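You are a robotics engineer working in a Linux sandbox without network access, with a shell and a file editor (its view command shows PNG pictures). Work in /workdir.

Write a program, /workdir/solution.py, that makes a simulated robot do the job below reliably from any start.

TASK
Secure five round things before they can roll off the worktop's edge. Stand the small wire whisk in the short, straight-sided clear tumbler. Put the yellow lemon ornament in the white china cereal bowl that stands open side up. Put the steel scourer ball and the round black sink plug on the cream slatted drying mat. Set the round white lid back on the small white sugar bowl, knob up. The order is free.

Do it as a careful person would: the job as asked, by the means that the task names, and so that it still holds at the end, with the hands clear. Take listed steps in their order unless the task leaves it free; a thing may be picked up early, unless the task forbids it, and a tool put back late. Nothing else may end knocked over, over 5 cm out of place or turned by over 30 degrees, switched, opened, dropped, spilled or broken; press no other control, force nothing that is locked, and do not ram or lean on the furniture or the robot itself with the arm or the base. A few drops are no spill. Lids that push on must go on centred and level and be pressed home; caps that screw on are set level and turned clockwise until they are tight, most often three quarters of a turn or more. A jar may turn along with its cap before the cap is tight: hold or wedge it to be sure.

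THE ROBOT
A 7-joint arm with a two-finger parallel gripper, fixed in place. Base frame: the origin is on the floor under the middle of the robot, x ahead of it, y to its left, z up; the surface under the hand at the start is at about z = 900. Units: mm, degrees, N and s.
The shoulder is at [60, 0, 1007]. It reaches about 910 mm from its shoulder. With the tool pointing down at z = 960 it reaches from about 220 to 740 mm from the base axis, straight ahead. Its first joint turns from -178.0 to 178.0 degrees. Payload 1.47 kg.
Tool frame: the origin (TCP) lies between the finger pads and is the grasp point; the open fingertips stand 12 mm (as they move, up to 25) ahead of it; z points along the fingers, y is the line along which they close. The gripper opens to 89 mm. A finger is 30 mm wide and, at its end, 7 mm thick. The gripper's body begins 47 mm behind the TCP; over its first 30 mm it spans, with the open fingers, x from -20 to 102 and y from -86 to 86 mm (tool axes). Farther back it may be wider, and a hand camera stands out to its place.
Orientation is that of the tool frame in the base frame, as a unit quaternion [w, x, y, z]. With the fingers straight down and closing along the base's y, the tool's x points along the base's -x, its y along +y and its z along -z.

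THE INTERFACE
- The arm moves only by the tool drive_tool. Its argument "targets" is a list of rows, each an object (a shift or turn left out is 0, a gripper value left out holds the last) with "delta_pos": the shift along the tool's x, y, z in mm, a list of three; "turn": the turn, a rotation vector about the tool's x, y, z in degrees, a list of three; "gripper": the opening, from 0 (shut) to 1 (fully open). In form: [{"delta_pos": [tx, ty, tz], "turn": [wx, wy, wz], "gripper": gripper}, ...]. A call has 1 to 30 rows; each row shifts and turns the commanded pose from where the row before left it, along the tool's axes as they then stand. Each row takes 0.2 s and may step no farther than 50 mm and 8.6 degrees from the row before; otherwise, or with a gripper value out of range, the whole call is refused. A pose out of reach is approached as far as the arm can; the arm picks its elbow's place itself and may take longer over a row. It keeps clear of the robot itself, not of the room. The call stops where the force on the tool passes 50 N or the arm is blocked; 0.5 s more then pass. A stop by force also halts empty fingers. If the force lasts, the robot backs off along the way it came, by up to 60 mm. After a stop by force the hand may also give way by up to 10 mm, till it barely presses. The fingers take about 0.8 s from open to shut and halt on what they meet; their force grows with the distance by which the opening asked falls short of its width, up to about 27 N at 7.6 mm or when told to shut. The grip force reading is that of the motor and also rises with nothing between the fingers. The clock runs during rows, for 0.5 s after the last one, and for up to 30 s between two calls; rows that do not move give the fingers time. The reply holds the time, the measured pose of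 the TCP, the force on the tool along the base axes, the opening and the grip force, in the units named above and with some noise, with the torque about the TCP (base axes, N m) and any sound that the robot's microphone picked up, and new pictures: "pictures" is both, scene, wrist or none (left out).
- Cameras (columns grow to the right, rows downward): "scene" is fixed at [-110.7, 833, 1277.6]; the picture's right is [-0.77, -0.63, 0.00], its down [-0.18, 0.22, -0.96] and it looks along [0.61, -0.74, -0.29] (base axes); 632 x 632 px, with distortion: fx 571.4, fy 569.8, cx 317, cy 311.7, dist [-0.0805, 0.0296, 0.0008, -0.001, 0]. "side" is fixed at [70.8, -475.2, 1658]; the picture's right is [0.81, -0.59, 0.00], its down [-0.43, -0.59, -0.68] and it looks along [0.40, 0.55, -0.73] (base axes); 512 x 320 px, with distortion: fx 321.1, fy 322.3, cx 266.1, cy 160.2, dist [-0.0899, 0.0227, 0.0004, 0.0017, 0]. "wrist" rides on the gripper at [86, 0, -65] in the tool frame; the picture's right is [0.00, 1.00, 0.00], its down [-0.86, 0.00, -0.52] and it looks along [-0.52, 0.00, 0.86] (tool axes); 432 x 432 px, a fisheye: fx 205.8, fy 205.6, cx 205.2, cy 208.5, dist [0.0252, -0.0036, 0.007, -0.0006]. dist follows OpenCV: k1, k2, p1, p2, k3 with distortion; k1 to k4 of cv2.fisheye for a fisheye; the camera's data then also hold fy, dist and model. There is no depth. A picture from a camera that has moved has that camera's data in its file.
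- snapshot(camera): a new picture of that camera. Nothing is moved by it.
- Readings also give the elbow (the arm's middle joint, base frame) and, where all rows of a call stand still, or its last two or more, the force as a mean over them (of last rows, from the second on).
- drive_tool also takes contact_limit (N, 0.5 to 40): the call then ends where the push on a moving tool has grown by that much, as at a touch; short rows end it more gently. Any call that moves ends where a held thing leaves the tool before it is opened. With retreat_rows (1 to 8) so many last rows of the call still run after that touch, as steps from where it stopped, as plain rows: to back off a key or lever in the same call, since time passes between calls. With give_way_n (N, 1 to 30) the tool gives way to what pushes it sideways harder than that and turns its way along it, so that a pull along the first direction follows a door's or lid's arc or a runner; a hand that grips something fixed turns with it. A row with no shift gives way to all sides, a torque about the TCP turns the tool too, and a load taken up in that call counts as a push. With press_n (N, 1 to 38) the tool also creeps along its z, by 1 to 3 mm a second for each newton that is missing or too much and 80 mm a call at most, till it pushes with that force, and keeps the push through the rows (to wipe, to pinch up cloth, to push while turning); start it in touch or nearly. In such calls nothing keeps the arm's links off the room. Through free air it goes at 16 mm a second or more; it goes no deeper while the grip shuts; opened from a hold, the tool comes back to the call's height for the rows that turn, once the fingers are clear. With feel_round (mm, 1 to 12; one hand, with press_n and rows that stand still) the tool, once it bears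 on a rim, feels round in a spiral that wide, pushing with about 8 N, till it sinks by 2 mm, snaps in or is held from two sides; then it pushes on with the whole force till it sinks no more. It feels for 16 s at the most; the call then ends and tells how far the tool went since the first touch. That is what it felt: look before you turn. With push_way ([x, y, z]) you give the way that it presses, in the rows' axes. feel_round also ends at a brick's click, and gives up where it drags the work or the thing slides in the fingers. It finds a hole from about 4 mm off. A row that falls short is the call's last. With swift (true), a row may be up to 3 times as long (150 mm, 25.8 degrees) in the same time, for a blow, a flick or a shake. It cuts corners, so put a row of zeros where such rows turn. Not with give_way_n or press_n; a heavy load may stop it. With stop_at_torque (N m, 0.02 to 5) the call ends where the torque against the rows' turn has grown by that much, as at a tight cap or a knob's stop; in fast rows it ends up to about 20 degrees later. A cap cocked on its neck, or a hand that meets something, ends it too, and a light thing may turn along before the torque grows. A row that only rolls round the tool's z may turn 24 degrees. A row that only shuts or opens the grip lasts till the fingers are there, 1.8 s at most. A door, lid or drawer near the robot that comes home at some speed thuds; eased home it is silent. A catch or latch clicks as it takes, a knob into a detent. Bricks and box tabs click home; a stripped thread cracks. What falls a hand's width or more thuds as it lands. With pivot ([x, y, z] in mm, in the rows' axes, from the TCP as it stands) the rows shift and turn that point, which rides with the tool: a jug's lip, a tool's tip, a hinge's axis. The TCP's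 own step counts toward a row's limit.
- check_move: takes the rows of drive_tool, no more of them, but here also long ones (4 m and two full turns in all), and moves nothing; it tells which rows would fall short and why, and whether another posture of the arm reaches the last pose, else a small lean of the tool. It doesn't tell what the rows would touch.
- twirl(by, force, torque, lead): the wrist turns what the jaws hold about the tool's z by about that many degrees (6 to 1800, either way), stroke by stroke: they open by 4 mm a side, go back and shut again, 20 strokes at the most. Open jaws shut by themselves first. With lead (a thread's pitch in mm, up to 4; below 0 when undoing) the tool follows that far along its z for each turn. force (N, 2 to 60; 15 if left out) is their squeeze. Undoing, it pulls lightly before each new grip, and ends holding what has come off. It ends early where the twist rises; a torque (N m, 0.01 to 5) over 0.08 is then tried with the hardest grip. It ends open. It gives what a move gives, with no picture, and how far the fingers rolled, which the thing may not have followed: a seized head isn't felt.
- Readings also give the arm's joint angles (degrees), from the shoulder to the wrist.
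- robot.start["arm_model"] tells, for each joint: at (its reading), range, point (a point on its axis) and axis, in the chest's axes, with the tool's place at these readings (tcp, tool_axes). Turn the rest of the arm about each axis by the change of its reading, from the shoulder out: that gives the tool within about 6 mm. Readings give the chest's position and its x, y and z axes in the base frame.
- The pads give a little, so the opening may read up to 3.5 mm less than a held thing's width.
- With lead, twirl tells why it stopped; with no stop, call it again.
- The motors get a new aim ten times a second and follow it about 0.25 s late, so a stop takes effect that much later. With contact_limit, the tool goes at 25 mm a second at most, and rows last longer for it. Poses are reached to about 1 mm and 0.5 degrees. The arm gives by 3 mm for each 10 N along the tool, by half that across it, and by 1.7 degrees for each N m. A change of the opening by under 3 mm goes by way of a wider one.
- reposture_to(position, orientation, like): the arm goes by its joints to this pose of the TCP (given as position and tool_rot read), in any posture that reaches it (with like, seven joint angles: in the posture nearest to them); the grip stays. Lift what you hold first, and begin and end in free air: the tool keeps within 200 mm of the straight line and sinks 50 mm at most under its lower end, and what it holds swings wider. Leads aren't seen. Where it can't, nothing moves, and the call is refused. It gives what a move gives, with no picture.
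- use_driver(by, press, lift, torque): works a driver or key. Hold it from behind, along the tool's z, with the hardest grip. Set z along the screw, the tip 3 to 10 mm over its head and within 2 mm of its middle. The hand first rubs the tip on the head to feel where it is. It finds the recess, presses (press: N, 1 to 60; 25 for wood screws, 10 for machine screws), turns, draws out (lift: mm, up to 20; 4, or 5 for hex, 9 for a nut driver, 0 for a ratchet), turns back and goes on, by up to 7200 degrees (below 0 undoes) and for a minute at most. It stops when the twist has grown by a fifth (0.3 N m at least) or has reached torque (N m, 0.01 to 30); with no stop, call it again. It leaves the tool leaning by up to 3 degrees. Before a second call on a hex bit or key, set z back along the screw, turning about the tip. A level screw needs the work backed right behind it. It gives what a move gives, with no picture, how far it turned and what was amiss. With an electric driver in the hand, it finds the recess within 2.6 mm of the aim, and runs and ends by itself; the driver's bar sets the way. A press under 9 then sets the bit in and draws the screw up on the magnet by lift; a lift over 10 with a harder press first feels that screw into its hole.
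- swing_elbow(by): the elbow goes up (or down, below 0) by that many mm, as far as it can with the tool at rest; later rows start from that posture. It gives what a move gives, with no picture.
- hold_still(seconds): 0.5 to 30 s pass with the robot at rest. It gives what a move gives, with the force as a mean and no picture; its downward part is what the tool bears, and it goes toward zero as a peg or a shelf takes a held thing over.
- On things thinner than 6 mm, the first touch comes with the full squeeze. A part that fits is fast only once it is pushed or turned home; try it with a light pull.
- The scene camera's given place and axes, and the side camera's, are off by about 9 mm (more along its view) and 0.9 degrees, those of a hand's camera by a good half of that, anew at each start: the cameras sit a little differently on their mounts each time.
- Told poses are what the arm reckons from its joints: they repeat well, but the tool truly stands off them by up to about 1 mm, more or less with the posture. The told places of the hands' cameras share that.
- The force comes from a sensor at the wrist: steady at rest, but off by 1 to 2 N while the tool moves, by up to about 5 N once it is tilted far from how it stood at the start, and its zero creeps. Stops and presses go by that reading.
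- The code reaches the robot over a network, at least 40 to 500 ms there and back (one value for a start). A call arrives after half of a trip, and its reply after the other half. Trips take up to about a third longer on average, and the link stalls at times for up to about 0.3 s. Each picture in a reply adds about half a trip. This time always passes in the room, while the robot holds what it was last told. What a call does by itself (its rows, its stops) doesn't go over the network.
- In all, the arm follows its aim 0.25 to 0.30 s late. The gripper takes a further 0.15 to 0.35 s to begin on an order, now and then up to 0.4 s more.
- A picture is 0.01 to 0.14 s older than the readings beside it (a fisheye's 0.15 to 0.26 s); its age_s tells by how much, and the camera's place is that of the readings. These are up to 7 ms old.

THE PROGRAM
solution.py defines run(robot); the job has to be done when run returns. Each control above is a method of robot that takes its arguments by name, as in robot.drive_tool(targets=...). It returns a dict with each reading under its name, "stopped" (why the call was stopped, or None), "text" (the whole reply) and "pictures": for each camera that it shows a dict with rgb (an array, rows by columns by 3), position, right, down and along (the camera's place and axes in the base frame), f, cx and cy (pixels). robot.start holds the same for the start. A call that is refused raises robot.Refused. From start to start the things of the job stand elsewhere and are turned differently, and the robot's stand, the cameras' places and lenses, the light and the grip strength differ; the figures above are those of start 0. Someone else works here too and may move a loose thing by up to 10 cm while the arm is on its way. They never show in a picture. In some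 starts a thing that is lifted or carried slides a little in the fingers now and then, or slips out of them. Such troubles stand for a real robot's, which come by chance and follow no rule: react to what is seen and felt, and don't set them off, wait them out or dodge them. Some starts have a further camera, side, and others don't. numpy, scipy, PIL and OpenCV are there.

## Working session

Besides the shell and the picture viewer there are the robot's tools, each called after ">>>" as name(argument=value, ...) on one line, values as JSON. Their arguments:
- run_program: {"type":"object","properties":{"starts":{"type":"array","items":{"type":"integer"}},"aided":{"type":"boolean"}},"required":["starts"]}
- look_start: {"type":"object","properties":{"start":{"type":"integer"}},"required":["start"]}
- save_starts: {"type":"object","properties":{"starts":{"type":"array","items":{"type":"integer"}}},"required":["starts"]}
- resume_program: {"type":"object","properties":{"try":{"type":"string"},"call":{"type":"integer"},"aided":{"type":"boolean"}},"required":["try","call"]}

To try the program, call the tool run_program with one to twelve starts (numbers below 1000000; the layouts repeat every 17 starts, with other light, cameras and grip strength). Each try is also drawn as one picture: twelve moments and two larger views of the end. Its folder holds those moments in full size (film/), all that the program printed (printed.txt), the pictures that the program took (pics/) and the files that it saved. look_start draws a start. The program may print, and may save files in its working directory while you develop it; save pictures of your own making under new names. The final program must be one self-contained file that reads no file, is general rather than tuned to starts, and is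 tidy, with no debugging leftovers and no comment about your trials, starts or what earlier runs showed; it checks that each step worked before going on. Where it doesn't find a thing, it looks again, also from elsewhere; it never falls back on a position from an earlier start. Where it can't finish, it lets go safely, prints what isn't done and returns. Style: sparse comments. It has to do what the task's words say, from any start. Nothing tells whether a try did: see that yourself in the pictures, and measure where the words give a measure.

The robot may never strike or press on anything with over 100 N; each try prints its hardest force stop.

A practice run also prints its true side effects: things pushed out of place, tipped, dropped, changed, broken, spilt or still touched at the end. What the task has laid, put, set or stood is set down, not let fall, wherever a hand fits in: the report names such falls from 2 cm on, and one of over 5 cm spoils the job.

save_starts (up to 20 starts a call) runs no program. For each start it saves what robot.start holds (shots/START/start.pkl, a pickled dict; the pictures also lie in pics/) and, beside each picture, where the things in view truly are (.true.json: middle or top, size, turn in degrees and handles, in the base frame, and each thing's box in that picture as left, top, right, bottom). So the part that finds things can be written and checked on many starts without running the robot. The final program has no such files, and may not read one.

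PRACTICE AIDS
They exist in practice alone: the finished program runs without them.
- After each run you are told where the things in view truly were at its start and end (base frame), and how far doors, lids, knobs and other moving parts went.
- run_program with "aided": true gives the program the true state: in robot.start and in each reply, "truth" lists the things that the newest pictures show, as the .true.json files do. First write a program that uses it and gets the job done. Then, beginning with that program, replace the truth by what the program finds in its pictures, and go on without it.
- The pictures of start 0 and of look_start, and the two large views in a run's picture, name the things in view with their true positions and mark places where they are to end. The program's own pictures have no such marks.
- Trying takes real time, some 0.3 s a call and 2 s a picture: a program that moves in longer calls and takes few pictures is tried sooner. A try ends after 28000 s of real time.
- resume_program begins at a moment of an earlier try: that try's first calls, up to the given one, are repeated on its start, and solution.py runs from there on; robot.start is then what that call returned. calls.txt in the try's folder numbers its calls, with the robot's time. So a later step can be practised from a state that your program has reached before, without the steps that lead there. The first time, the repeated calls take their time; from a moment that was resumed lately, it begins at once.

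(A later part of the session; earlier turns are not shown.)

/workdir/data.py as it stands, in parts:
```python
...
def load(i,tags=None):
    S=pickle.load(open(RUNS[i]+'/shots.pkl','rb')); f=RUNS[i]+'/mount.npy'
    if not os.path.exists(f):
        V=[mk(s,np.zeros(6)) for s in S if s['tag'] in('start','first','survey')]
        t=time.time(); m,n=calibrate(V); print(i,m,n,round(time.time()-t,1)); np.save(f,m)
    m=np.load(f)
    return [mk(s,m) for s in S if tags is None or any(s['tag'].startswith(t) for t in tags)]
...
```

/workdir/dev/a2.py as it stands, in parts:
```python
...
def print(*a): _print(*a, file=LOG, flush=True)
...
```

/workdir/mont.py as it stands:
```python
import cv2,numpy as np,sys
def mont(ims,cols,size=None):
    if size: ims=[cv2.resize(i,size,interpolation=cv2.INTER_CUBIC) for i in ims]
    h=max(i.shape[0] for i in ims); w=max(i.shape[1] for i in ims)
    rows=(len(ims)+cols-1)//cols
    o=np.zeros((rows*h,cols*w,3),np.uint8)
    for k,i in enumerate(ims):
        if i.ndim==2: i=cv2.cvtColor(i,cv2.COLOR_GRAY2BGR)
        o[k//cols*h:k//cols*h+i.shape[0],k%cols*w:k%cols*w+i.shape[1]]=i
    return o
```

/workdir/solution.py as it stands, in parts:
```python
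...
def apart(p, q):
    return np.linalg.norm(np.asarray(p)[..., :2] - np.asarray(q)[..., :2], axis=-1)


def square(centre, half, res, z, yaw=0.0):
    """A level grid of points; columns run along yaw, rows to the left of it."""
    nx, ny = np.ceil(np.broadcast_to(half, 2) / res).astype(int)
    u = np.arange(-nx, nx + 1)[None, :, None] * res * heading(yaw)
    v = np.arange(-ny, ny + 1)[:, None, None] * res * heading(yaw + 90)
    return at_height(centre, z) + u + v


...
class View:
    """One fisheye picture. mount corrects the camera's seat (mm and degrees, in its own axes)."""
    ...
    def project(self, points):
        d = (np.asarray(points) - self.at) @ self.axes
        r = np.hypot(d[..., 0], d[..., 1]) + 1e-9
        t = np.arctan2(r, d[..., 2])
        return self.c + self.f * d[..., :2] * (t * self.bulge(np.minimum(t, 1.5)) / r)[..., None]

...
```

>>> run_program(starts=[102,103,104,105,106,107,108,109,110,111])

```text
start 102: the program ran to its end; ended at 350 s after 159 calls; force stops 0; side effects: none; picture: runs/025_start102/film.png
truly, at the start (base frame, mm): mini whisk middle [477.0, 307.0, 908.0], turned -87.0 degrees; tumbler middle [628.0, 141.0, 946.0], turned 103.0 degrees; lemon ornament middle [507.0, 188.0, 923.0], turned 91.0 degrees; dirty bowl top [744.0, -55.0, 908.0], turned 88.0 degrees; steel scourer middle [517.0, -15.0, 917.0], turned -2.0 degrees; drying mat top [590.0, 450.0, 914.0], turned -90.0 degrees; sink plug middle [401.0, 12.0, 916.0], turned -64.0 degrees; sugar bowl lid middle [335.0, -253.0, 918.0], turned -73.0 degrees; sugar bowl middle [470.0, -131.0, 932.0], turned -94.0 degrees
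truly, at the end (base frame, mm): mini whisk middle [630.0, 166.0, 983.0], turned 177.0 degrees; tumbler middle [628.0, 141.0, 946.0], turned 103.0 degrees; lemon ornament middle [746.0, -56.0, 931.0], turned 63.0 degrees; dirty bowl top [744.0, -55.0, 908.0], turned 88.0 degrees; steel scourer middle [463.0, 420.0, 930.0]; drying mat top [590.0, 450.0, 914.0], turned -90.0 degrees; sink plug middle [548.0, 390.0, 929.0], turned 20.0 degrees; sugar bowl lid middle [471.0, -131.0, 976.0], turned -48.0 degrees; sugar bowl middle [470.0, -131.0, 932.0], turned -94.0 degrees; bottle cap middle [780.0, 176.0, 1096.0], turned -90.0 degrees; drink bottle middle [780.0, 176.0, 1002.0], turned -90.0 degrees; chopping board middle [717.0, 365.0, 977.0], turned -90.0 degrees; bowl middle [716.0, 414.0, 949.0], turned -90.0 degrees; pull spout middle [930.0, -20.0, 1119.0], slid to -0.0 (shut 0.0, open 5.0); mat slat middle [651.0, 474.0, 908.0], turned to -0.0 degrees (shut 0.0, open 178.0); stone drying mat middle [596.0, 474.0, 908.0], turned -90.0 degrees
truly, parts that move: mat slat turns from 0 (shut) to 178 (open) degrees: 1.6 at the start, 1.6 to 1.6 on the way, 1.6 at the end; mat slat turns from 0 (shut) to 178 (open) degrees: 1.6 at the start, 1.6 to 1.6 on the way, 1.6 at the end; mat slat turns from 0 (shut) to 178 (open) degrees: 0.1 at the start, 0 to 0.1 on the way, 0 at the end; pull spout slides from 0 (shut) to 5 (open) mm: -0 at the start, -0 to -0 on the way, -0 at the end; spray bottle trigger turns from 0 (shut) to 20 (open) degrees: -0 at the start, -0 to -0 on the way, -0 at the end; mat slat turns from 0 (shut) to 178 (open) degrees: -0.1 at the start, -0.1 to -0 on the way, -0 at the end; cutlery drawer slides from 0 (shut) to 420 (open) mm: 0 at the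 start, 0 to 0 on the way, 0 at the end; mat slat turns from 0 (shut) to 178 (open) degrees: -0.1 at the start, -0.1 to -0 on the way, -0 at the end

start 103: the program ran to its end; ended at 345 s after 149 calls; force stops 0; side effects: none; picture: runs/025_start103/film.png
truly, at the start (base frame, mm): mini whisk middle [297.0, 520.0, 908.0], turned -42.0 degrees; tumbler middle [667.0, 308.0, 946.0], turned 150.0 degrees; lemon ornament middle [281.0, 341.0, 923.0], turned -64.0 degrees; dirty bowl top [688.0, 514.0, 908.0], turned -56.0 degrees; steel scourer middle [386.0, 231.0, 917.0], turned -54.0 degrees; drying mat top [275.0, 700.0, 914.0], turned -45.0 degrees; sink plug middle [510.0, 328.0, 916.0], turned 13.0 degrees; sugar bowl lid middle [473.0, 135.0, 918.0], turned -85.0 degrees; sugar bowl middle [672.0, 37.0, 932.0], turned 163.0 degrees
truly, at the end (base frame, mm): mini whisk middle [684.0, 327.0, 983.0], turned 144.0 degrees; tumbler middle [667.0, 308.0, 946.0], turned 150.0 degrees; lemon ornament middle [689.0, 516.0, 931.0], turned -80.0 degrees; dirty bowl top [688.0, 514.0, 908.0], turned -56.0 degrees; steel scourer middle [208.0, 588.0, 930.0]; drying mat top [275.0, 700.0, 914.0], turned -45.0 degrees; sink plug middle [288.0, 628.0, 929.0], turned 108.0 degrees; sugar bowl lid middle [670.0, 37.0, 976.0], turned -101.0 degrees; sugar bowl middle [671.0, 37.0, 932.0], turned 163.0 degrees; chopping board middle [425.0, 730.0, 977.0], turned -45.0 degrees; tulip glass middle [193.0, 732.0, 980.0], turned -45.0 degrees; bottle cap middle [604.0, 641.0, 1096.0], turned -45.0 degrees; bowl middle [390.0, 764.0, 949.0], turned -45.0 degrees; mat slat middle [224.0, 683.0, 908.0], turned to 0.0 degrees (shut 0.0, open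 178.0); mat slat middle [185.0, 644.0, 907.0], turned to 1.6 degrees (shut 0.0, open 178.0); stone drying mat middle [263.0, 722.0, 908.0], turned -45.0 degrees
truly, parts that move: mat slat turns from 0 (shut) to 178 (open) degrees: 1.6 at the start, 1.6 to 1.6 on the way, 1.6 at the end; mat slat turns from 0 (shut) to 178 (open) degrees: 1.6 at the start, 1.6 to 1.6 on the way, 1.6 at the end; mat slat turns from 0 (shut) to 178 (open) degrees: 0.1 at the start, 0 to 0.1 on the way, 0 at the end; mat slat turns from 0 (shut) to 178 (open) degrees: 1.6 at the start, 1.6 to 1.6 on the way, 1.6 at the end; pull spout slides from 0 (shut) to 5 (open) mm: -0 at the start, -0 to -0 on the way, -0 at the end; start button slides from 0 (shut) to 2 (open) mm: -0 at the start, -0 to -0 on the way, -0 at the end; power button slides from 0 (shut) to 2 (open) mm: -0 at the start, -0 to -0 on the way, -0 at the end; mat slat turns from 0 (shut) to 178 (open) degrees: -0.1 at the start, -0.1 to -0 on the way, -0 at the end

start 104: the program ran to its end; ended at 359 s after 150 calls; force stops 0; side effects: none; picture: runs/025_start104/film.png
truly, at the start (base frame, mm): mini whisk middle [261.0, 484.0, 908.0], turned -42.0 degrees; tumbler middle [422.0, 473.0, 946.0], turned 57.0 degrees; lemon ornament middle [199.0, 313.0, 923.0], turned 135.0 degrees; dirty bowl top [617.0, 404.0, 908.0], turned -43.0 degrees; steel scourer middle [375.0, 233.0, 917.0], turned -45.0 degrees; drying mat top [240.0, 665.0, 914.0], turned -45.0 degrees; sink plug middle [463.0, 182.0, 916.0], turned 39.0 degrees; sugar bowl lid middle [663.0, 102.0, 918.0], turned 6.0 degrees; sugar bowl middle [518.0, 33.0, 932.0], turned 101.0 degrees; mat slat middle [111.0,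 570.0, 907.0], turned to 1.6 degrees (shut 0.0, open 178.0)
truly, at the end (base frame, mm): mini whisk middle [404.0, 491.0, 982.0], turned -141.0 degrees; tumbler middle [422.0, 473.0, 946.0], turned 57.0 degrees; lemon ornament middle [617.0, 405.0, 931.0], turned 105.0 degrees; dirty bowl top [617.0, 404.0, 908.0], turned -43.0 degrees; steel scourer middle [192.0, 537.0, 930.0]; drying mat top [240.0, 665.0, 914.0], turned -45.0 degrees; sink plug middle [252.0, 605.0, 929.0], turned 102.0 degrees; sugar bowl lid middle [517.0, 34.0, 976.0], turned -7.0 degrees; sugar bowl middle [517.0, 33.0, 932.0], turned 99.0 degrees; chopping board middle [390.0, 695.0, 977.0], turned -45.0 degrees; bottle cap middle [568.0, 606.0, 1096.0], turned -45.0 degrees; bowl middle [355.0, 729.0, 949.0], turned -45.0 degrees; tulip glass middle [157.0, 697.0, 980.0], turned -45.0 degrees; stone drying mat middle [228.0, 686.0, 908.0], turned -45.0 degrees; mat slat middle [189.0, 648.0, 908.0], turned to 0.0 degrees (shut 0.0, open 178.0); drink bottle middle [568.0, 606.0, 1002.0], turned -45.0 degrees
truly, parts that move: mat slat turns from 0 (shut) to 178 (open) degrees: 1.6 at the start, 0 to 1.6 on the way, 0 at the end; mat slat turns from 0 (shut) to 178 (open) degrees: 1.6 at the start, 1.6 to 1.6 on the way, 1.6 at the end; mat slat turns from 0 (shut) to 178 (open) degrees: 1.6 at the start, 1.6 to 1.6 on the way, 1.6 at the end; mat slat turns from 0 (shut) to 178 (open) degrees: 0.1 at the start, 0 to 0.1 on the way, 0 at the end; mat slat turns from 0 (shut) to 178 (open) degrees: -0.1 at the start, -0.1 to -0 on the way, -0.1 at the end; pull spout slides from 0 (shut) to 5 (open) mm: -0 at the start, -0 to -0 on the way, -0 at the end; start button slides from 0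 (shut) to 2 (open) mm: -0 at the start, -0 to -0 on the way, -0 at the end; power button slides from 0 (shut) to 2 (open) mm: -0 at the start, -0 to -0 on the way, -0 at the end

start 105: the program ran to its end; ended at 357 s after 150 calls; force stops 0; side effects: none; picture: runs/025_start105/film.png
truly, at the start (base frame, mm): mini whisk middle [484.0, -191.0, 908.0], turned -132.0 degrees; tumbler middle [506.0, -435.0, 946.0], turned -36.0 degrees; lemon ornament middle [380.0, -264.0, 923.0], turned -172.0 degrees; dirty bowl top [400.0, -598.0, 908.0], turned 47.0 degrees; steel scourer middle [203.0, -315.0, 917.0], turned -168.0 degrees; drying mat top [665.0, -170.0, 914.0], turned -135.0 degrees; sink plug middle [295.0, -394.0, 916.0], turned -114.0 degrees; sugar bowl lid middle [207.0, -508.0, 918.0], turned 3.0 degrees; sugar bowl middle [50.0, -653.0, 932.0], turned -28.0 degrees
truly, at the end (base frame, mm): mini whisk middle [507.0, -460.0, 982.0], turned 1.0 degrees; tumbler middle [506.0, -435.0, 946.0], turned -36.0 degrees; lemon ornament middle [402.0, -599.0, 931.0], turned 167.0 degrees; dirty bowl top [400.0, -598.0, 908.0], turned 47.0 degrees; steel scourer middle [593.0, -177.0, 931.0]; drying mat top [665.0, -170.0, 914.0], turned -135.0 degrees; sink plug middle [556.0, -101.0, 928.0], turned -97.0 degrees; sugar bowl lid middle [50.0, -654.0, 976.0], turned -15.0 degrees; sugar bowl middle [50.0, -653.0, 932.0], turned -28.0 degrees; chopping board middle [695.0, -319.0, 977.0], turned -135.0 degrees; bottle cap middle [605.0, -498.0, 1096.0], turned -135.0 degrees; bowl middle [728.0, -284.0, 949.0], turned -135.0 degrees; tulip glass middle [697.0, -87.0, 980.0], turned -135.0 degrees; mat slat middle [725.0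, -196.0, 908.0], turned to -0.0 degrees (shut 0.0, open 178.0); stone drying mat middle [686.0, -157.0, 908.0], turned -135.0 degrees; drink bottle middle [605.0, -498.0, 1002.0], turned -135.0 degrees
truly, parts that move: mat slat turns from 0 (shut) to 178 (open) degrees: 1.6 at the start, 1.6 to 1.6 on the way, 1.6 at the end; mat slat turns from 0 (shut) to 178 (open) degrees: 1.6 at the start, 1.6 to 1.6 on the way, 1.6 at the end; mat slat turns from 0 (shut) to 178 (open) degrees: 0.1 at the start, 0 to 0.1 on the way, 0 at the end; mat slat turns from 0 (shut) to 178 (open) degrees: -0.1 at the start, -0.1 to -0 on the way, -0 at the end; pull spout slides from 0 (shut) to 5 (open) mm: -0 at the start, -0 to -0 on the way, -0 at the end; spray bottle trigger turns from 0 (shut) to 20 (open) degrees: -0 at the start, -0 to -0 on the way, -0 at the end; mat slat turns from 0 (shut) to 178 (open) degrees: -0.1 at the start, -0.1 to 1.6 on the way, -0 at the end; cutlery drawer slides from 0 (shut) to 420 (open) mm: 0 at the start, 0 to 0 on the way, 0 at the end

start 106: the program ran to its end; ended at 345 s after 149 calls; force stops 0; side effects: none; picture: runs/025_start106/film.png
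truly, at the start (base frame, mm): mini whisk middle [261.0, 555.0, 908.0], turned -42.0 degrees; tumbler middle [457.0, 592.0, 946.0], turned -142.0 degrees; lemon ornament middle [306.0, 417.0, 923.0], turned 135.0 degrees; dirty bowl top [668.0, 472.0, 908.0], turned -173.0 degrees; steel scourer middle [363.0, 297.0, 917.0], turned -36.0 degrees; drying mat top [240.0, 735.0, 914.0], turned -45.0 degrees; sink plug middle [523.0, 137.0, 916.0], turned -24.0 degrees; sugar bowl lid middle [736.0, 62.0, 918.0], turned 133.0 degrees; sugar bowl middle [519.0, 341.0, 932.0], turned 124.0 degrees
truly, at the end (base frame, mm): mini whisk middle [468.0, 615.0, 982.0], turned 157.0 degrees; tumbler middle [457.0, 592.0, 946.0], turned -142.0 degrees; lemon ornament middle [668.0, 472.0, 931.0], turned 114.0 degrees; dirty bowl top [668.0, 472.0, 908.0], turned -173.0 degrees; steel scourer middle [253.0, 669.0, 931.0]; drying mat top [240.0, 735.0, 914.0], turned -45.0 degrees; sink plug middle [172.0, 627.0, 928.0], turned 9.0 degrees; sugar bowl lid middle [519.0, 342.0, 976.0], turned 165.0 degrees; sugar bowl middle [519.0, 341.0, 932.0], turned 124.0 degrees; bottle cap middle [568.0, 676.0, 1096.0], turned -45.0 degrees; chopping board middle [390.0, 765.0, 977.0], turned -45.0 degrees; tulip glass middle [157.0, 767.0, 980.0], turned -45.0 degrees; bowl middle [355.0, 799.0, 949.0], turned -45.0 degrees; drink bottle middle [568.0, 676.0, 1002.0], turned -45.0 degrees; mat slat middle [189.0, 718.0, 908.0], turned to 0.0 degrees (shut 0.0, open 178.0); mat slat middle [150.0, 679.0, 907.0], turned to 1.6 degrees (shut 0.0, open 178.0)
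truly, parts that move: mat slat turns from 0 (shut) to 178 (open) degrees: 1.6 at the start, 1.6 to 1.6 on the way, 1.6 at the end; mat slat turns from 0 (shut) to 178 (open) degrees: 1.6 at the start, 1.6 to 1.6 on the way, 1.6 at the end; mat slat turns from 0 (shut) to 178 (open) degrees: 0.1 at the start, 0 to 0.1 on the way, 0 at the end; pull spout slides from 0 (shut) to 5 (open) mm: -0 at the start, -0 to -0 on the way, -0 at the end; mat slat turns from 0 (shut) to 178 (open) degrees: 1.6 at the start, -0 to 1.6 on the way, 0 at the end; mat slat turns from 0 (shut) to 178 (open) degrees: -0.1 at the start, -0.1 to -0 on the way, -0 at the end; cutlery drawer slides from 0 (shut) to 420 (open) mm: 0 at the start, 0 to 0 on the way, 0 at the end; spray bottle trigger turns from 0 (shut) to 20 (open) degrees: -0 at the start, -0 to -0 on the way, -0 at the end

start 107: the program ran to its end; ended at 361 s after 149 calls; force stops 0; side effects: none; picture: runs/025_start107/film.png
truly, at the start (base frame, mm): mini whisk middle [477.0, 307.0, 908.0], turned -87.0 degrees; tumbler middle [587.0, 184.0, 946.0], turned -76.0 degrees; lemon ornament middle [450.0, 157.0, 923.0], turned -27.0 degrees; dirty bowl top [770.0, -37.0, 908.0], turned 78.0 degrees; steel scourer middle [493.0, -27.0, 917.0], turned 169.0 degrees; drying mat top [590.0, 450.0, 914.0], turned -90.0 degrees; sink plug middle [388.0, -115.0, 916.0], turned 79.0 degrees; sugar bowl lid middle [378.0, -323.0, 918.0], turned 8.0 degrees; sugar bowl middle [507.0, -157.0, 932.0], turned -170.0 degrees; mat slat middle [432.0, 474.0, 907.0], turned to 1.6 degrees (shut 0.0, open 178.0)
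truly, at the end (base frame, mm): mini whisk middle [581.0, 208.0, 982.0], turned -164.0 degrees; tumbler middle [587.0, 184.0, 946.0], turned -76.0 degrees; lemon ornament middle [771.0, -36.0, 931.0], turned -51.0 degrees; dirty bowl top [770.0, -37.0, 908.0], turned 78.0 degrees; steel scourer middle [464.0, 418.0, 930.0]; drying mat top [590.0, 450.0, 914.0], turned -90.0 degrees; sink plug middle [547.0, 389.0, 929.0], turned 134.0 degrees; sugar bowl lid middle [507.0, -157.0, 976.0], turned 31.0 degrees; sugar bowl middle [507.0, -157.0, 932.0], turned -170.0 degrees; bottle cap middle [780.0, 176.0, 1096.0], turned -90.0 degrees; drink bottle middle [780.0, 176.0, 1002.0], turned -90.0 degrees; chopping board middle [717.0, 365.0, 977.0], turned -90.0 degrees; bowl middle [716.0, 414.0, 949.0], turned -90.0 degrees; pull spout middle [930.0, -20.0, 1119.0], slid to -0.0 (shut 0.0, open 5.0); cereal bowl middle [770.0, -37.0, 934.0], turned 78.0 degrees; mat slat middle [651.0, 474.0, 908.0], turned to -0.1 degrees (shut 0.0, open 178.0)
truly, parts that move: mat slat turns from 0 (shut) to 178 (open) degrees: 1.6 at the start, -0.1 to 1.6 on the way, -0.1 at the end; mat slat turns from 0 (shut) to 178 (open) degrees: 1.6 at the start, 1.6 to 1.6 on the way, 1.6 at the end; mat slat turns from 0 (shut) to 178 (open) degrees: 1.6 at the start, 1.6 to 1.6 on the way, 1.6 at the end; mat slat turns from 0 (shut) to 178 (open) degrees: 0.1 at the start, 0 to 0.1 on the way, 0.1 at the end; pull spout slides from 0 (shut) to 5 (open) mm: -0 at the start, -0 to -0 on the way, -0 at the end; spray bottle trigger turns from 0 (shut) to 20 (open) degrees: -0 at the start, -0 to -0 on the way, -0 at the end; cutlery drawer slides from 0 (shut) to 420 (open) mm: 0 at the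 start, 0 to 0 on the way, 0 at the end; mat slat turns from 0 (shut) to 178 (open) degrees: -0.1 at the start, -0.1 to -0 on the way, -0.1 at the end

start 108: the program ran to its end; ended at 326 s after 149 calls; force stops 0; side effects: none; picture: runs/025_start108/film.png
truly, at the start (base frame, mm): mini whisk middle [477.0, 207.0, 908.0], turned -87.0 degrees; tumbler middle [630.0, 93.0, 946.0], turned 102.0 degrees; lemon ornament middle [486.0, 35.0, 923.0], turned 36.0 degrees; dirty bowl top [756.0, -72.0, 908.0], turned -103.0 degrees; steel scourer middle [380.0, -50.0, 917.0], turned -90.0 degrees; drying mat top [590.0, 350.0, 914.0], turned -90.0 degrees; sink plug middle [393.0, -239.0, 916.0], turned 173.0 degrees; sugar bowl lid middle [466.0, -380.0, 918.0], turned 27.0 degrees; sugar bowl middle [503.0, -145.0, 932.0], turned -99.0 degrees
truly, at the end (base frame, mm): mini whisk middle [636.0, 118.0, 982.0], turned 162.0 degrees; tumbler middle [630.0, 93.0, 946.0], turned 102.0 degrees; lemon ornament middle [757.0, -73.0, 931.0], turned 55.0 degrees; dirty bowl top [756.0, -72.0, 908.0], turned -103.0 degrees; steel scourer middle [545.0, 294.0, 931.0]; drying mat top [590.0, 350.0, 914.0], turned -90.0 degrees; sink plug middle [462.0, 321.0, 928.0], turned -158.0 degrees; sugar bowl lid middle [502.0, -145.0, 976.0], turned 52.0 degrees; sugar bowl middle [503.0, -145.0, 932.0], turned -99.0 degrees; bottle cap middle [780.0, 76.0, 1096.0], turned -90.0 degrees; chopping board middle [717.0, 265.0, 977.0], turned -90.0 degrees; bowl middle [716.0, 314.0, 949.0], turned -90.0 degrees; drink bottle middle [780.0, 76.0, 1002.0], turned -90.0 degrees; tulip glass middle [554.0, 431.0, 980.0], turned -90.0 degrees; mat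 slat middle [651.0, 374.0, 908.0], turned to -0.0 degrees (shut 0.0, open 178.0); stone drying mat middle [596.0, 374.0, 908.0], turned -90.0 degrees
truly, parts that move: mat slat turns from 0 (shut) to 178 (open) degrees: 1.6 at the start, 1.6 to 1.6 on the way, 1.6 at the end; mat slat turns from 0 (shut) to 178 (open) degrees: 1.6 at the start, 1.6 to 1.6 on the way, 1.6 at the end; mat slat turns from 0 (shut) to 178 (open) degrees: 0.1 at the start, 0 to 0.1 on the way, 0 at the end; mat slat turns from 0 (shut) to 178 (open) degrees: -0.1 at the start, -0.1 to -0 on the way, -0 at the end; pull spout slides from 0 (shut) to 5 (open) mm: -0 at the start, -0 to -0 on the way, -0 at the end; spray bottle trigger turns from 0 (shut) to 20 (open) degrees: -0 at the start, -0 to -0 on the way, -0 at the end; mat slat turns from 0 (shut) to 178 (open) degrees: -0.1 at the start, -0.1 to 1.6 on the way, -0 at the end

start 109: the program ran to its end; ended at 338 s after 159 calls; force stops 0; side effects: none; picture: runs/025_start109/film.png
truly, at the start (base frame, mm): mini whisk middle [477.0, 207.0, 908.0], turned -87.0 degrees; tumbler middle [508.0, -100.0, 946.0], turned -139.0 degrees; lemon ornament middle [421.0, 91.0, 923.0], turned -38.0 degrees; dirty bowl top [698.0, -98.0, 908.0], turned -176.0 degrees; steel scourer middle [361.0, -43.0, 917.0], turned -2.0 degrees; drying mat top [590.0, 350.0, 914.0], turned -90.0 degrees; sink plug middle [354.0, -227.0, 916.0], turned -144.0 degrees; sugar bowl lid middle [409.0, -383.0, 918.0], turned -71.0 degrees; sugar bowl middle [546.0, -215.0, 932.0], turned -91.0 degrees
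truly, at the end (base frame, mm): mini whisk middle [487.0, -85.0, 982.0], turned -129.0 degrees; tumbler middle [508.0, -100.0, 946.0], turned -139.0 degrees; lemon ornament middle [700.0, -98.0, 931.0], turned -34.0 degrees; dirty bowl top [698.0, -98.0, 908.0], turned -176.0 degrees; steel scourer middle [543.0, 293.0, 931.0]; drying mat top [590.0, 350.0, 914.0], turned -90.0 degrees; sink plug middle [462.0, 322.0, 928.0], turned -113.0 degrees; sugar bowl lid middle [546.0, -214.0, 976.0], turned -43.0 degrees; sugar bowl middle [546.0, -215.0, 932.0], turned -91.0 degrees; bottle cap middle [780.0, 76.0, 1096.0], turned -90.0 degrees; chopping board middle [717.0, 265.0, 977.0], turned -90.0 degrees; bowl middle [716.0, 314.0, 949.0], turned -90.0 degrees; drink bottle middle [780.0, 76.0, 1002.0], turned -90.0 degrees; tulip glass middle [554.0, 431.0, 980.0], turned -90.0 degrees; mat slat middle [651.0, 374.0, 908.0], turned to -0.0 degrees (shut 0.0, open 178.0); stone drying mat middle [596.0, 374.0, 908.0], turned -90.0 degrees
truly, parts that move: mat slat turns from 0 (shut) to 178 (open) degrees: 1.6 at the start, 1.6 to 1.6 on the way, 1.6 at the end; mat slat turns from 0 (shut) to 178 (open) degrees: 1.6 at the start, 1.6 to 1.6 on the way, 1.6 at the end; mat slat turns from 0 (shut) to 178 (open) degrees: 0.1 at the start, 0 to 0.1 on the way, 0 at the end; mat slat turns from 0 (shut) to 178 (open) degrees: -0.1 at the start, -0.1 to -0 on the way, -0 at the end; pull spout slides from 0 (shut) to 5 (open) mm: -0 at the start, -0 to -0 on the way, -0 at the end; spray bottle trigger turns from 0 (shut) to 20 (open) degrees: -0 at the start, -0 to -0 on the way, -0 at the end; mat slat turns from 0 (shut) to 178 (open) degrees: -0.1 at the start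, -0.1 to 1.6 on the way, -0 at the end

start 110: the program ran to its end; ended at 338 s after 158 calls; force stops 0; side effects: none; picture: runs/025_start110/film.png
truly, at the start (base frame, mm): mini whisk middle [368.0, 519.0, 908.0], turned -42.0 degrees; tumbler middle [543.0, 348.0, 946.0], turned 26.0 degrees; lemon ornament middle [581.0, 485.0, 923.0], turned 57.0 degrees; dirty bowl top [752.0, 412.0, 908.0], turned 33.0 degrees; steel scourer middle [465.0, 257.0, 917.0], turned 65.0 degrees; drying mat top [346.0, 700.0, 914.0], turned -45.0 degrees; sink plug middle [629.0, 40.0, 916.0], turned 52.0 degrees; sugar bowl lid middle [828.0, 42.0, 918.0], turned 70.0 degrees; sugar bowl middle [727.0, 206.0, 932.0], turned -141.0 degrees; mat slat middle [218.0, 605.0, 907.0], turned to 1.6 degrees (shut 0.0, open 178.0); mat slat middle [256.0, 644.0, 907.0], turned to 1.6 degrees (shut 0.0, open 178.0)
truly, at the end (base frame, mm): mini whisk middle [538.0, 373.0, 982.0], turned -163.0 degrees; tumbler middle [543.0, 348.0, 946.0], turned 26.0 degrees; lemon ornament middle [753.0, 413.0, 931.0], turned 45.0 degrees; dirty bowl top [752.0, 412.0, 908.0], turned 34.0 degrees; steel scourer middle [359.0, 631.0, 931.0]; drying mat top [346.0, 700.0, 914.0], turned -45.0 degrees; sink plug middle [278.0, 591.0, 928.0], turned 69.0 degrees; sugar bowl lid middle [727.0, 207.0, 976.0], turned 88.0 degrees; sugar bowl middle [727.0, 206.0, 932.0], turned -141.0 degrees; tulip glass middle [264.0, 732.0, 980.0], turned -45.0 degrees; mat slat middle [256.0, 644.0, 907.0], turned to 1.6 degrees (shut 0.0, open 178.0); mat slat middle [218.0, 605.0, 907.0], turned to 1.6 degrees (shut 0.0, open 178.0); mat slat middle [295.0, 683.0, 908.0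], turned to 0.0 degrees (shut 0.0, open 178.0); stone drying mat middle [334.0, 722.0, 908.0], turned -45.0 degrees; chopping board middle [496.0, 730.0, 977.0], turned -45.0 degrees; bowl middle [461.0, 764.0, 949.0], turned -45.0 degrees
truly, parts that move: mat slat turns from 0 (shut) to 178 (open) degrees: 1.6 at the start, 1.6 to 1.6 on the way, 1.6 at the end; mat slat turns from 0 (shut) to 178 (open) degrees: 1.6 at the start, 1.6 to 1.6 on the way, 1.6 at the end; mat slat turns from 0 (shut) to 178 (open) degrees: 1.6 at the start, -0 to 1.6 on the way, 1.6 at the end; mat slat turns from 0 (shut) to 178 (open) degrees: 0.1 at the start, 0 to 0.1 on the way, 0 at the end; mat slat turns from 0 (shut) to 178 (open) degrees: -0.1 at the start, -0.1 to -0 on the way, -0 at the end; pull spout slides from 0 (shut) to 5 (open) mm: -0 at the start, -0 to -0 on the way, -0 at the end

start 111: the program ran to its end; ended at 321 s after 149 calls; force stops 0; side effects: none; picture: runs/025_start111/film.png
truly, at the start (base frame, mm): mini whisk middle [477.0, 157.0, 908.0], turned -87.0 degrees; tumbler middle [800.0, -110.0, 946.0], turned -19.0 degrees; lemon ornament middle [476.0, -39.0, 923.0], turned -152.0 degrees; dirty bowl top [652.0, -166.0, 908.0], turned -172.0 degrees; steel scourer middle [333.0, -103.0, 917.0], turned 85.0 degrees; drying mat top [590.0, 300.0, 914.0], turned -90.0 degrees; sink plug middle [370.0, -200.0, 916.0], turned -90.0 degrees; sugar bowl lid middle [511.0, -248.0, 918.0], turned 84.0 degrees; sugar bowl middle [421.0, -438.0, 932.0], turned 145.0 degrees; cereal bowl middle [652.0, -166.0, 934.0], turned -172.0 degrees; bottle cap middle [780.0, 26.0, 1096.0], turned -90.0 degrees
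truly, at the end (base frame, mm): mini whisk middle [825.0, -108.0, 982.0], turned 95.0 degrees; tumbler middle [800.0, -110.0, 946.0], turned -19.0 degrees; lemon ornament middle [653.0, -166.0, 931.0], turned -162.0 degrees; dirty bowl top [652.0, -166.0, 908.0], turned -172.0 degrees; steel scourer middle [545.0, 238.0, 931.0]; drying mat top [590.0, 300.0, 914.0], turned -90.0 degrees; sink plug middle [463.0, 269.0, 928.0], turned -54.0 degrees; sugar bowl lid middle [421.0, -438.0, 976.0], turned 62.0 degrees; sugar bowl middle [421.0, -438.0, 932.0], turned 145.0 degrees; chopping board middle [717.0, 215.0, 977.0], turned -90.0 degrees; bowl middle [716.0, 264.0, 949.0], turned -90.0 degrees; bottle cap middle [780.0, 26.0, 1096.0], turned -90.0 degrees; tulip glass middle [554.0, 381.0, 980.0], turned -90.0 degrees; mat slat middle [651.0, 324.0, 908.0], turned to -0.0 degrees (shut 0.0, open 178.0); stone drying mat middle [596.0, 324.0, 908.0], turned -90.0 degrees; mat slat middle [706.0, 324.0, 908.0], turned to -0.0 degrees (shut 0.0, open 178.0)
truly, parts that move: mat slat turns from 0 (shut) to 178 (open) degrees: 1.6 at the start, 1.6 to 1.6 on the way, 1.6 at the end; mat slat turns from 0 (shut) to 178 (open) degrees: 1.6 at the start, 1.6 to 1.6 on the way, 1.6 at the end; mat slat turns from 0 (shut) to 178 (open) degrees: 0.1 at the start, 0 to 0.1 on the way, 0 at the end; mat slat turns from 0 (shut) to 178 (open) degrees: -0.1 at the start, -0.1 to -0 on the way, -0 at the end; pull spout slides from 0 (shut) to 5 (open) mm: -0 at the start, -0 to -0 on the way, -0 at the end; mat slat turns from 0 (shut) to 178 (open) degrees: -0.1 at the start, -0.1 to 1.6 on the way, 1.6 at the end; spray bottle trigger turns from 0 (shut) to 20 (open)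 degrees: -0 at the start, -0 to -0 on the way, -0 at the end; mat slat turns from 0 (shut) to 178 (open) degrees: -0 at the start, -0 to -0 on the way, -0 at the end
```

```bash
cd /workdir; cat runs/025*/printed.txt | head; python - <<'E'
import glob,cv2,json,numpy as np
from mont import mont
ims=[]
for d in sorted(glob.glob('runs/025*')):
    P=sorted(glob.glob(d+'/pics/*_wrist.png'))
    print(d[-3:],len(P),[int(p.split('/')[-1][:3]) for p in P[10:]])
    im=cv2.imread(P[-4]); cv2.putText(im,d[-3:],(5,420),0,0.8,(0,0,255),2); ims.append(im)
print(cv2.imread('runs/025_start102/film.png').shape)
E
ls runs/025_start102 runs/025_start102/film
```

```text
102 38 [29, 33, 48, 54, 58, 62, 67, 70, 73, 92, 95, 99, 108, 119, 123, 126, 134, 150, 154, 157, 161, 169, 180, 182, 185, 188, 190, 192]
103 35 [29, 33, 48, 54, 58, 62, 80, 84, 88, 96, 107, 111, 114, 122, 138, 142, 145, 149, 157, 168, 170, 174, 176, 178, 180]
104 35 [30, 34, 48, 54, 58, 62, 81, 84, 88, 96, 107, 111, 114, 122, 140, 144, 147, 151, 159, 170, 173, 176, 178, 180, 183]
105 35 [31, 35, 50, 57, 60, 64, 82, 85, 89, 97, 108, 111, 115, 123, 138, 142, 145, 149, 158, 169, 171, 175, 177, 179, 181]
106 35 [30, 34, 49, 55, 59, 63, 81, 85, 88, 97, 108, 111, 115, 123, 138, 142, 145, 149, 157, 168, 170, 174, 176, 178, 181]
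107 35 [30, 34, 49, 55, 60, 64, 82, 86, 90, 98, 109, 112, 116, 124, 140, 144, 147, 151, 159, 170, 172, 176, 178, 180, 182]
108 35 [29, 33, 48, 54, 59, 62, 81, 85, 88, 96, 107, 110, 114, 122, 138, 142, 145, 149, 157, 168, 170, 174, 176, 178, 180]
109 38 [29, 33, 48, 55, 59, 63, 80, 84, 87, 92, 94, 98, 106, 118, 121, 125, 133, 150, 154, 157, 161, 169, 180, 182, 185, 188, 190, 192]
110 38 [30, 34, 48, 54, 58, 62, 66, 69, 73, 91, 95, 98, 106, 117, 120, 124, 132, 147, 152, 155, 159, 167, 178, 180, 183, 185, 188, 190]
111 35 [29, 33, 47, 53, 57, 61, 78, 82, 85, 93, 104, 107, 111, 119, 135, 139, 142, 146, 155, 167, 170, 173, 175, 178, 180]
(1000, 1280, 3)
runs/025_start102:
calls.txt
film
film.png
pics
printed.txt
solution.py

runs/025_start102/film:
00_0s.png
01_19s.png
02_66s.png
03_84s.png
04_101s.png
05_118s.png
06_151s.png
07_177s.png
08_209s.png
09_246s.png
10_304s.png
11_350s.png
```

```bash
cd /workdir && python - <<'E'
import glob,cv2,numpy as np
from mont import mont
ims=[]
for s,ids in ((102,(62,67,70,73)),(109,(87,92,94,98)),(110,(62,66,69,73))):
    for i in ids:
        im=cv2.imread('runs/025_start%d/pics/%03d_wrist.png'%(s,i)); cv2.putText(im,'%d/%d'%(s,i),(5,420),0,0.8,(0,0,255),2); ims.append(im)
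cv2.imwrite('v/a.png',mont(ims,4,(260,260)))
E
```

```text
(no output)
```

View /workdir/v/a.png

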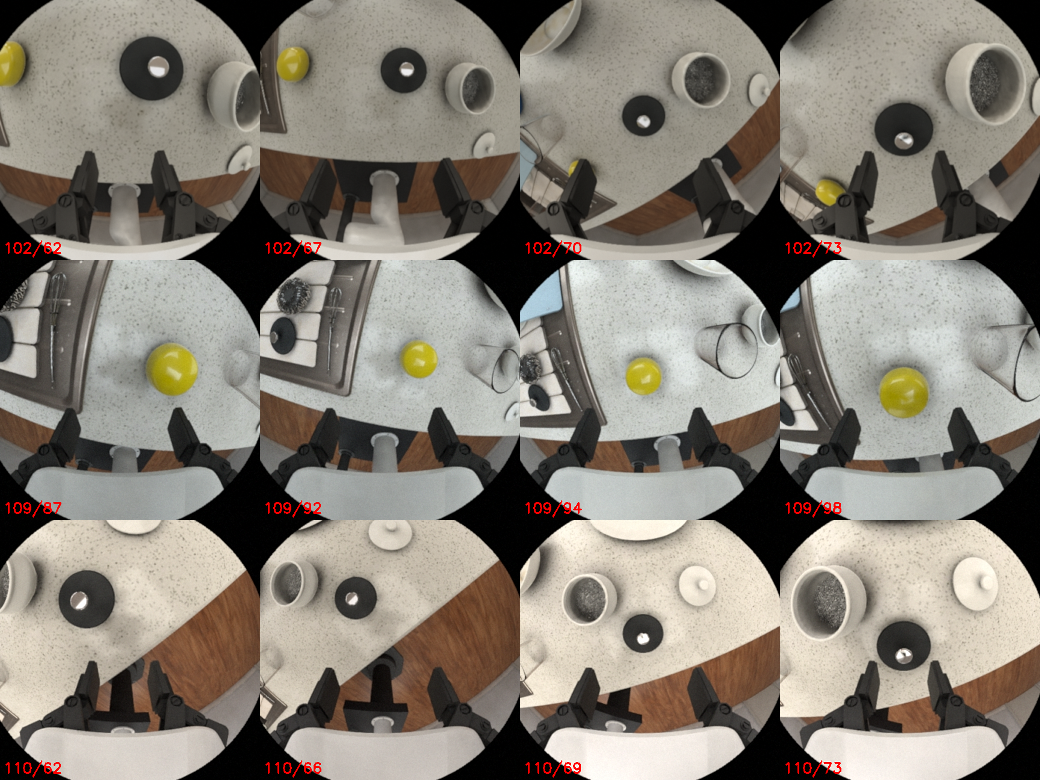

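View /workdir/runs/025_start102/film.png

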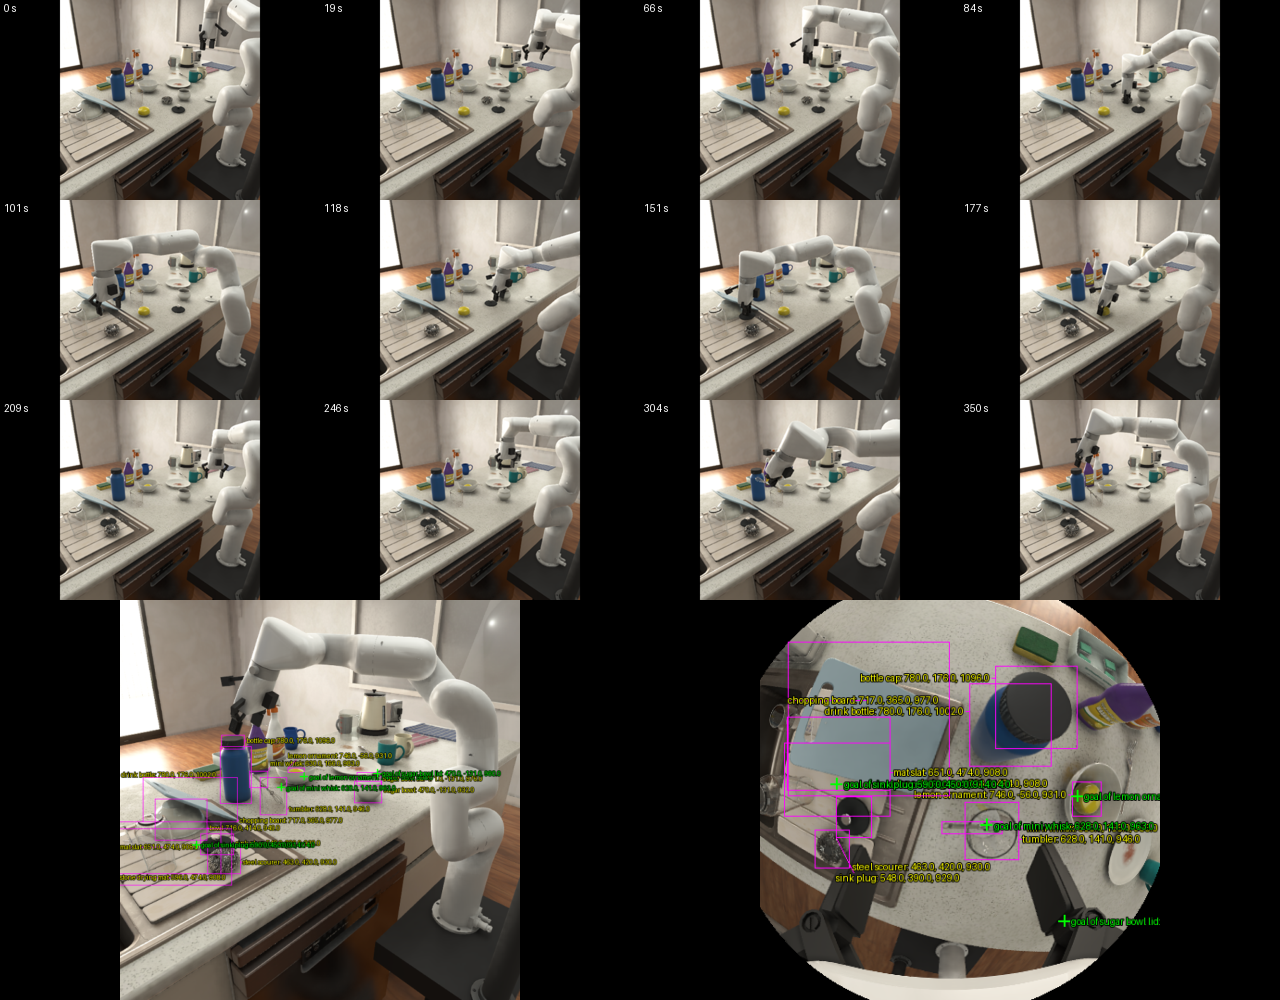

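```bash
cd /workdir && cat > t70.py <<'E'
import glob,json,sys; sys.path.insert(0,'.')
from final_v1 import *
from mont import mont
END={102:[(630,166),(746,-56),(505,405),(471,-131)],103:[(684,327),(689,516),(248,608),(670,37)],104:[(404,491),(617,405),(222,571),(517,34)],105:[(507,-460),(402,-599),(575,-139),(50,-654)],106:[(468,615),(668,472),(212,648),(519,342)],107:[(581,208),(771,-36),(505,403),(507,-157)],108:[(636,118),(757,-73),(503,307),(502,-145)],109:[(487,-85),(700,-98),(502,307),(546,-214)],110:[(538,373),(753,413),(318,611),(727,207)],111:[(825,-108),(653,-166),(504,253),(421,-438)]}
rows=[]
for s,pl in END.items():
    V=[]
    for p in sorted(glob.glob('runs/025_start%d/pics/*_wrist.png'%s))[-6:]:
        j=json.load(open(p[:-4]+'.json')); v=View.__new__(View)
        v.at=np.array(j['position']); v.axes=np.stack([j['right'],j['down'],j['along']],1); v.f=np.array([j.get('f',j.get('fx')),j['fy']]); v.c=np.array([j['cx'],j['cy']]); v.k=np.array(j['dist']); v.im=cv2.imread(p); V.append(v)
    col=[]
    for xy,z,h in zip(pl,(990,945,920,965),(95,90,105,60)):
        c=np.array([*xy,z],float); v=min(V,key=lambda v:np.linalg.norm(v.project(c)-[210,170])+apart(v.at,c)*.5)
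        im=cv2.remap(v.im,v.project(square(c,h,h/60,z)[::-1]).astype(np.float32),None,cv2.INTER_CUBIC)[:120,:120]; col.append(im)
    im=np.ascontiguousarray(np.vstack(col)); cv2.putText(im,str(s),(2,12),0,0.45,(0,0,255),1); rows.append(im)
cv2.imwrite('v/a.png',np.hstack(rows))
E
python t70.py; cmp solution.py final_v1.py && cmp solution.py runs/025_start111/solution.py && echo same
```

```text
same
```

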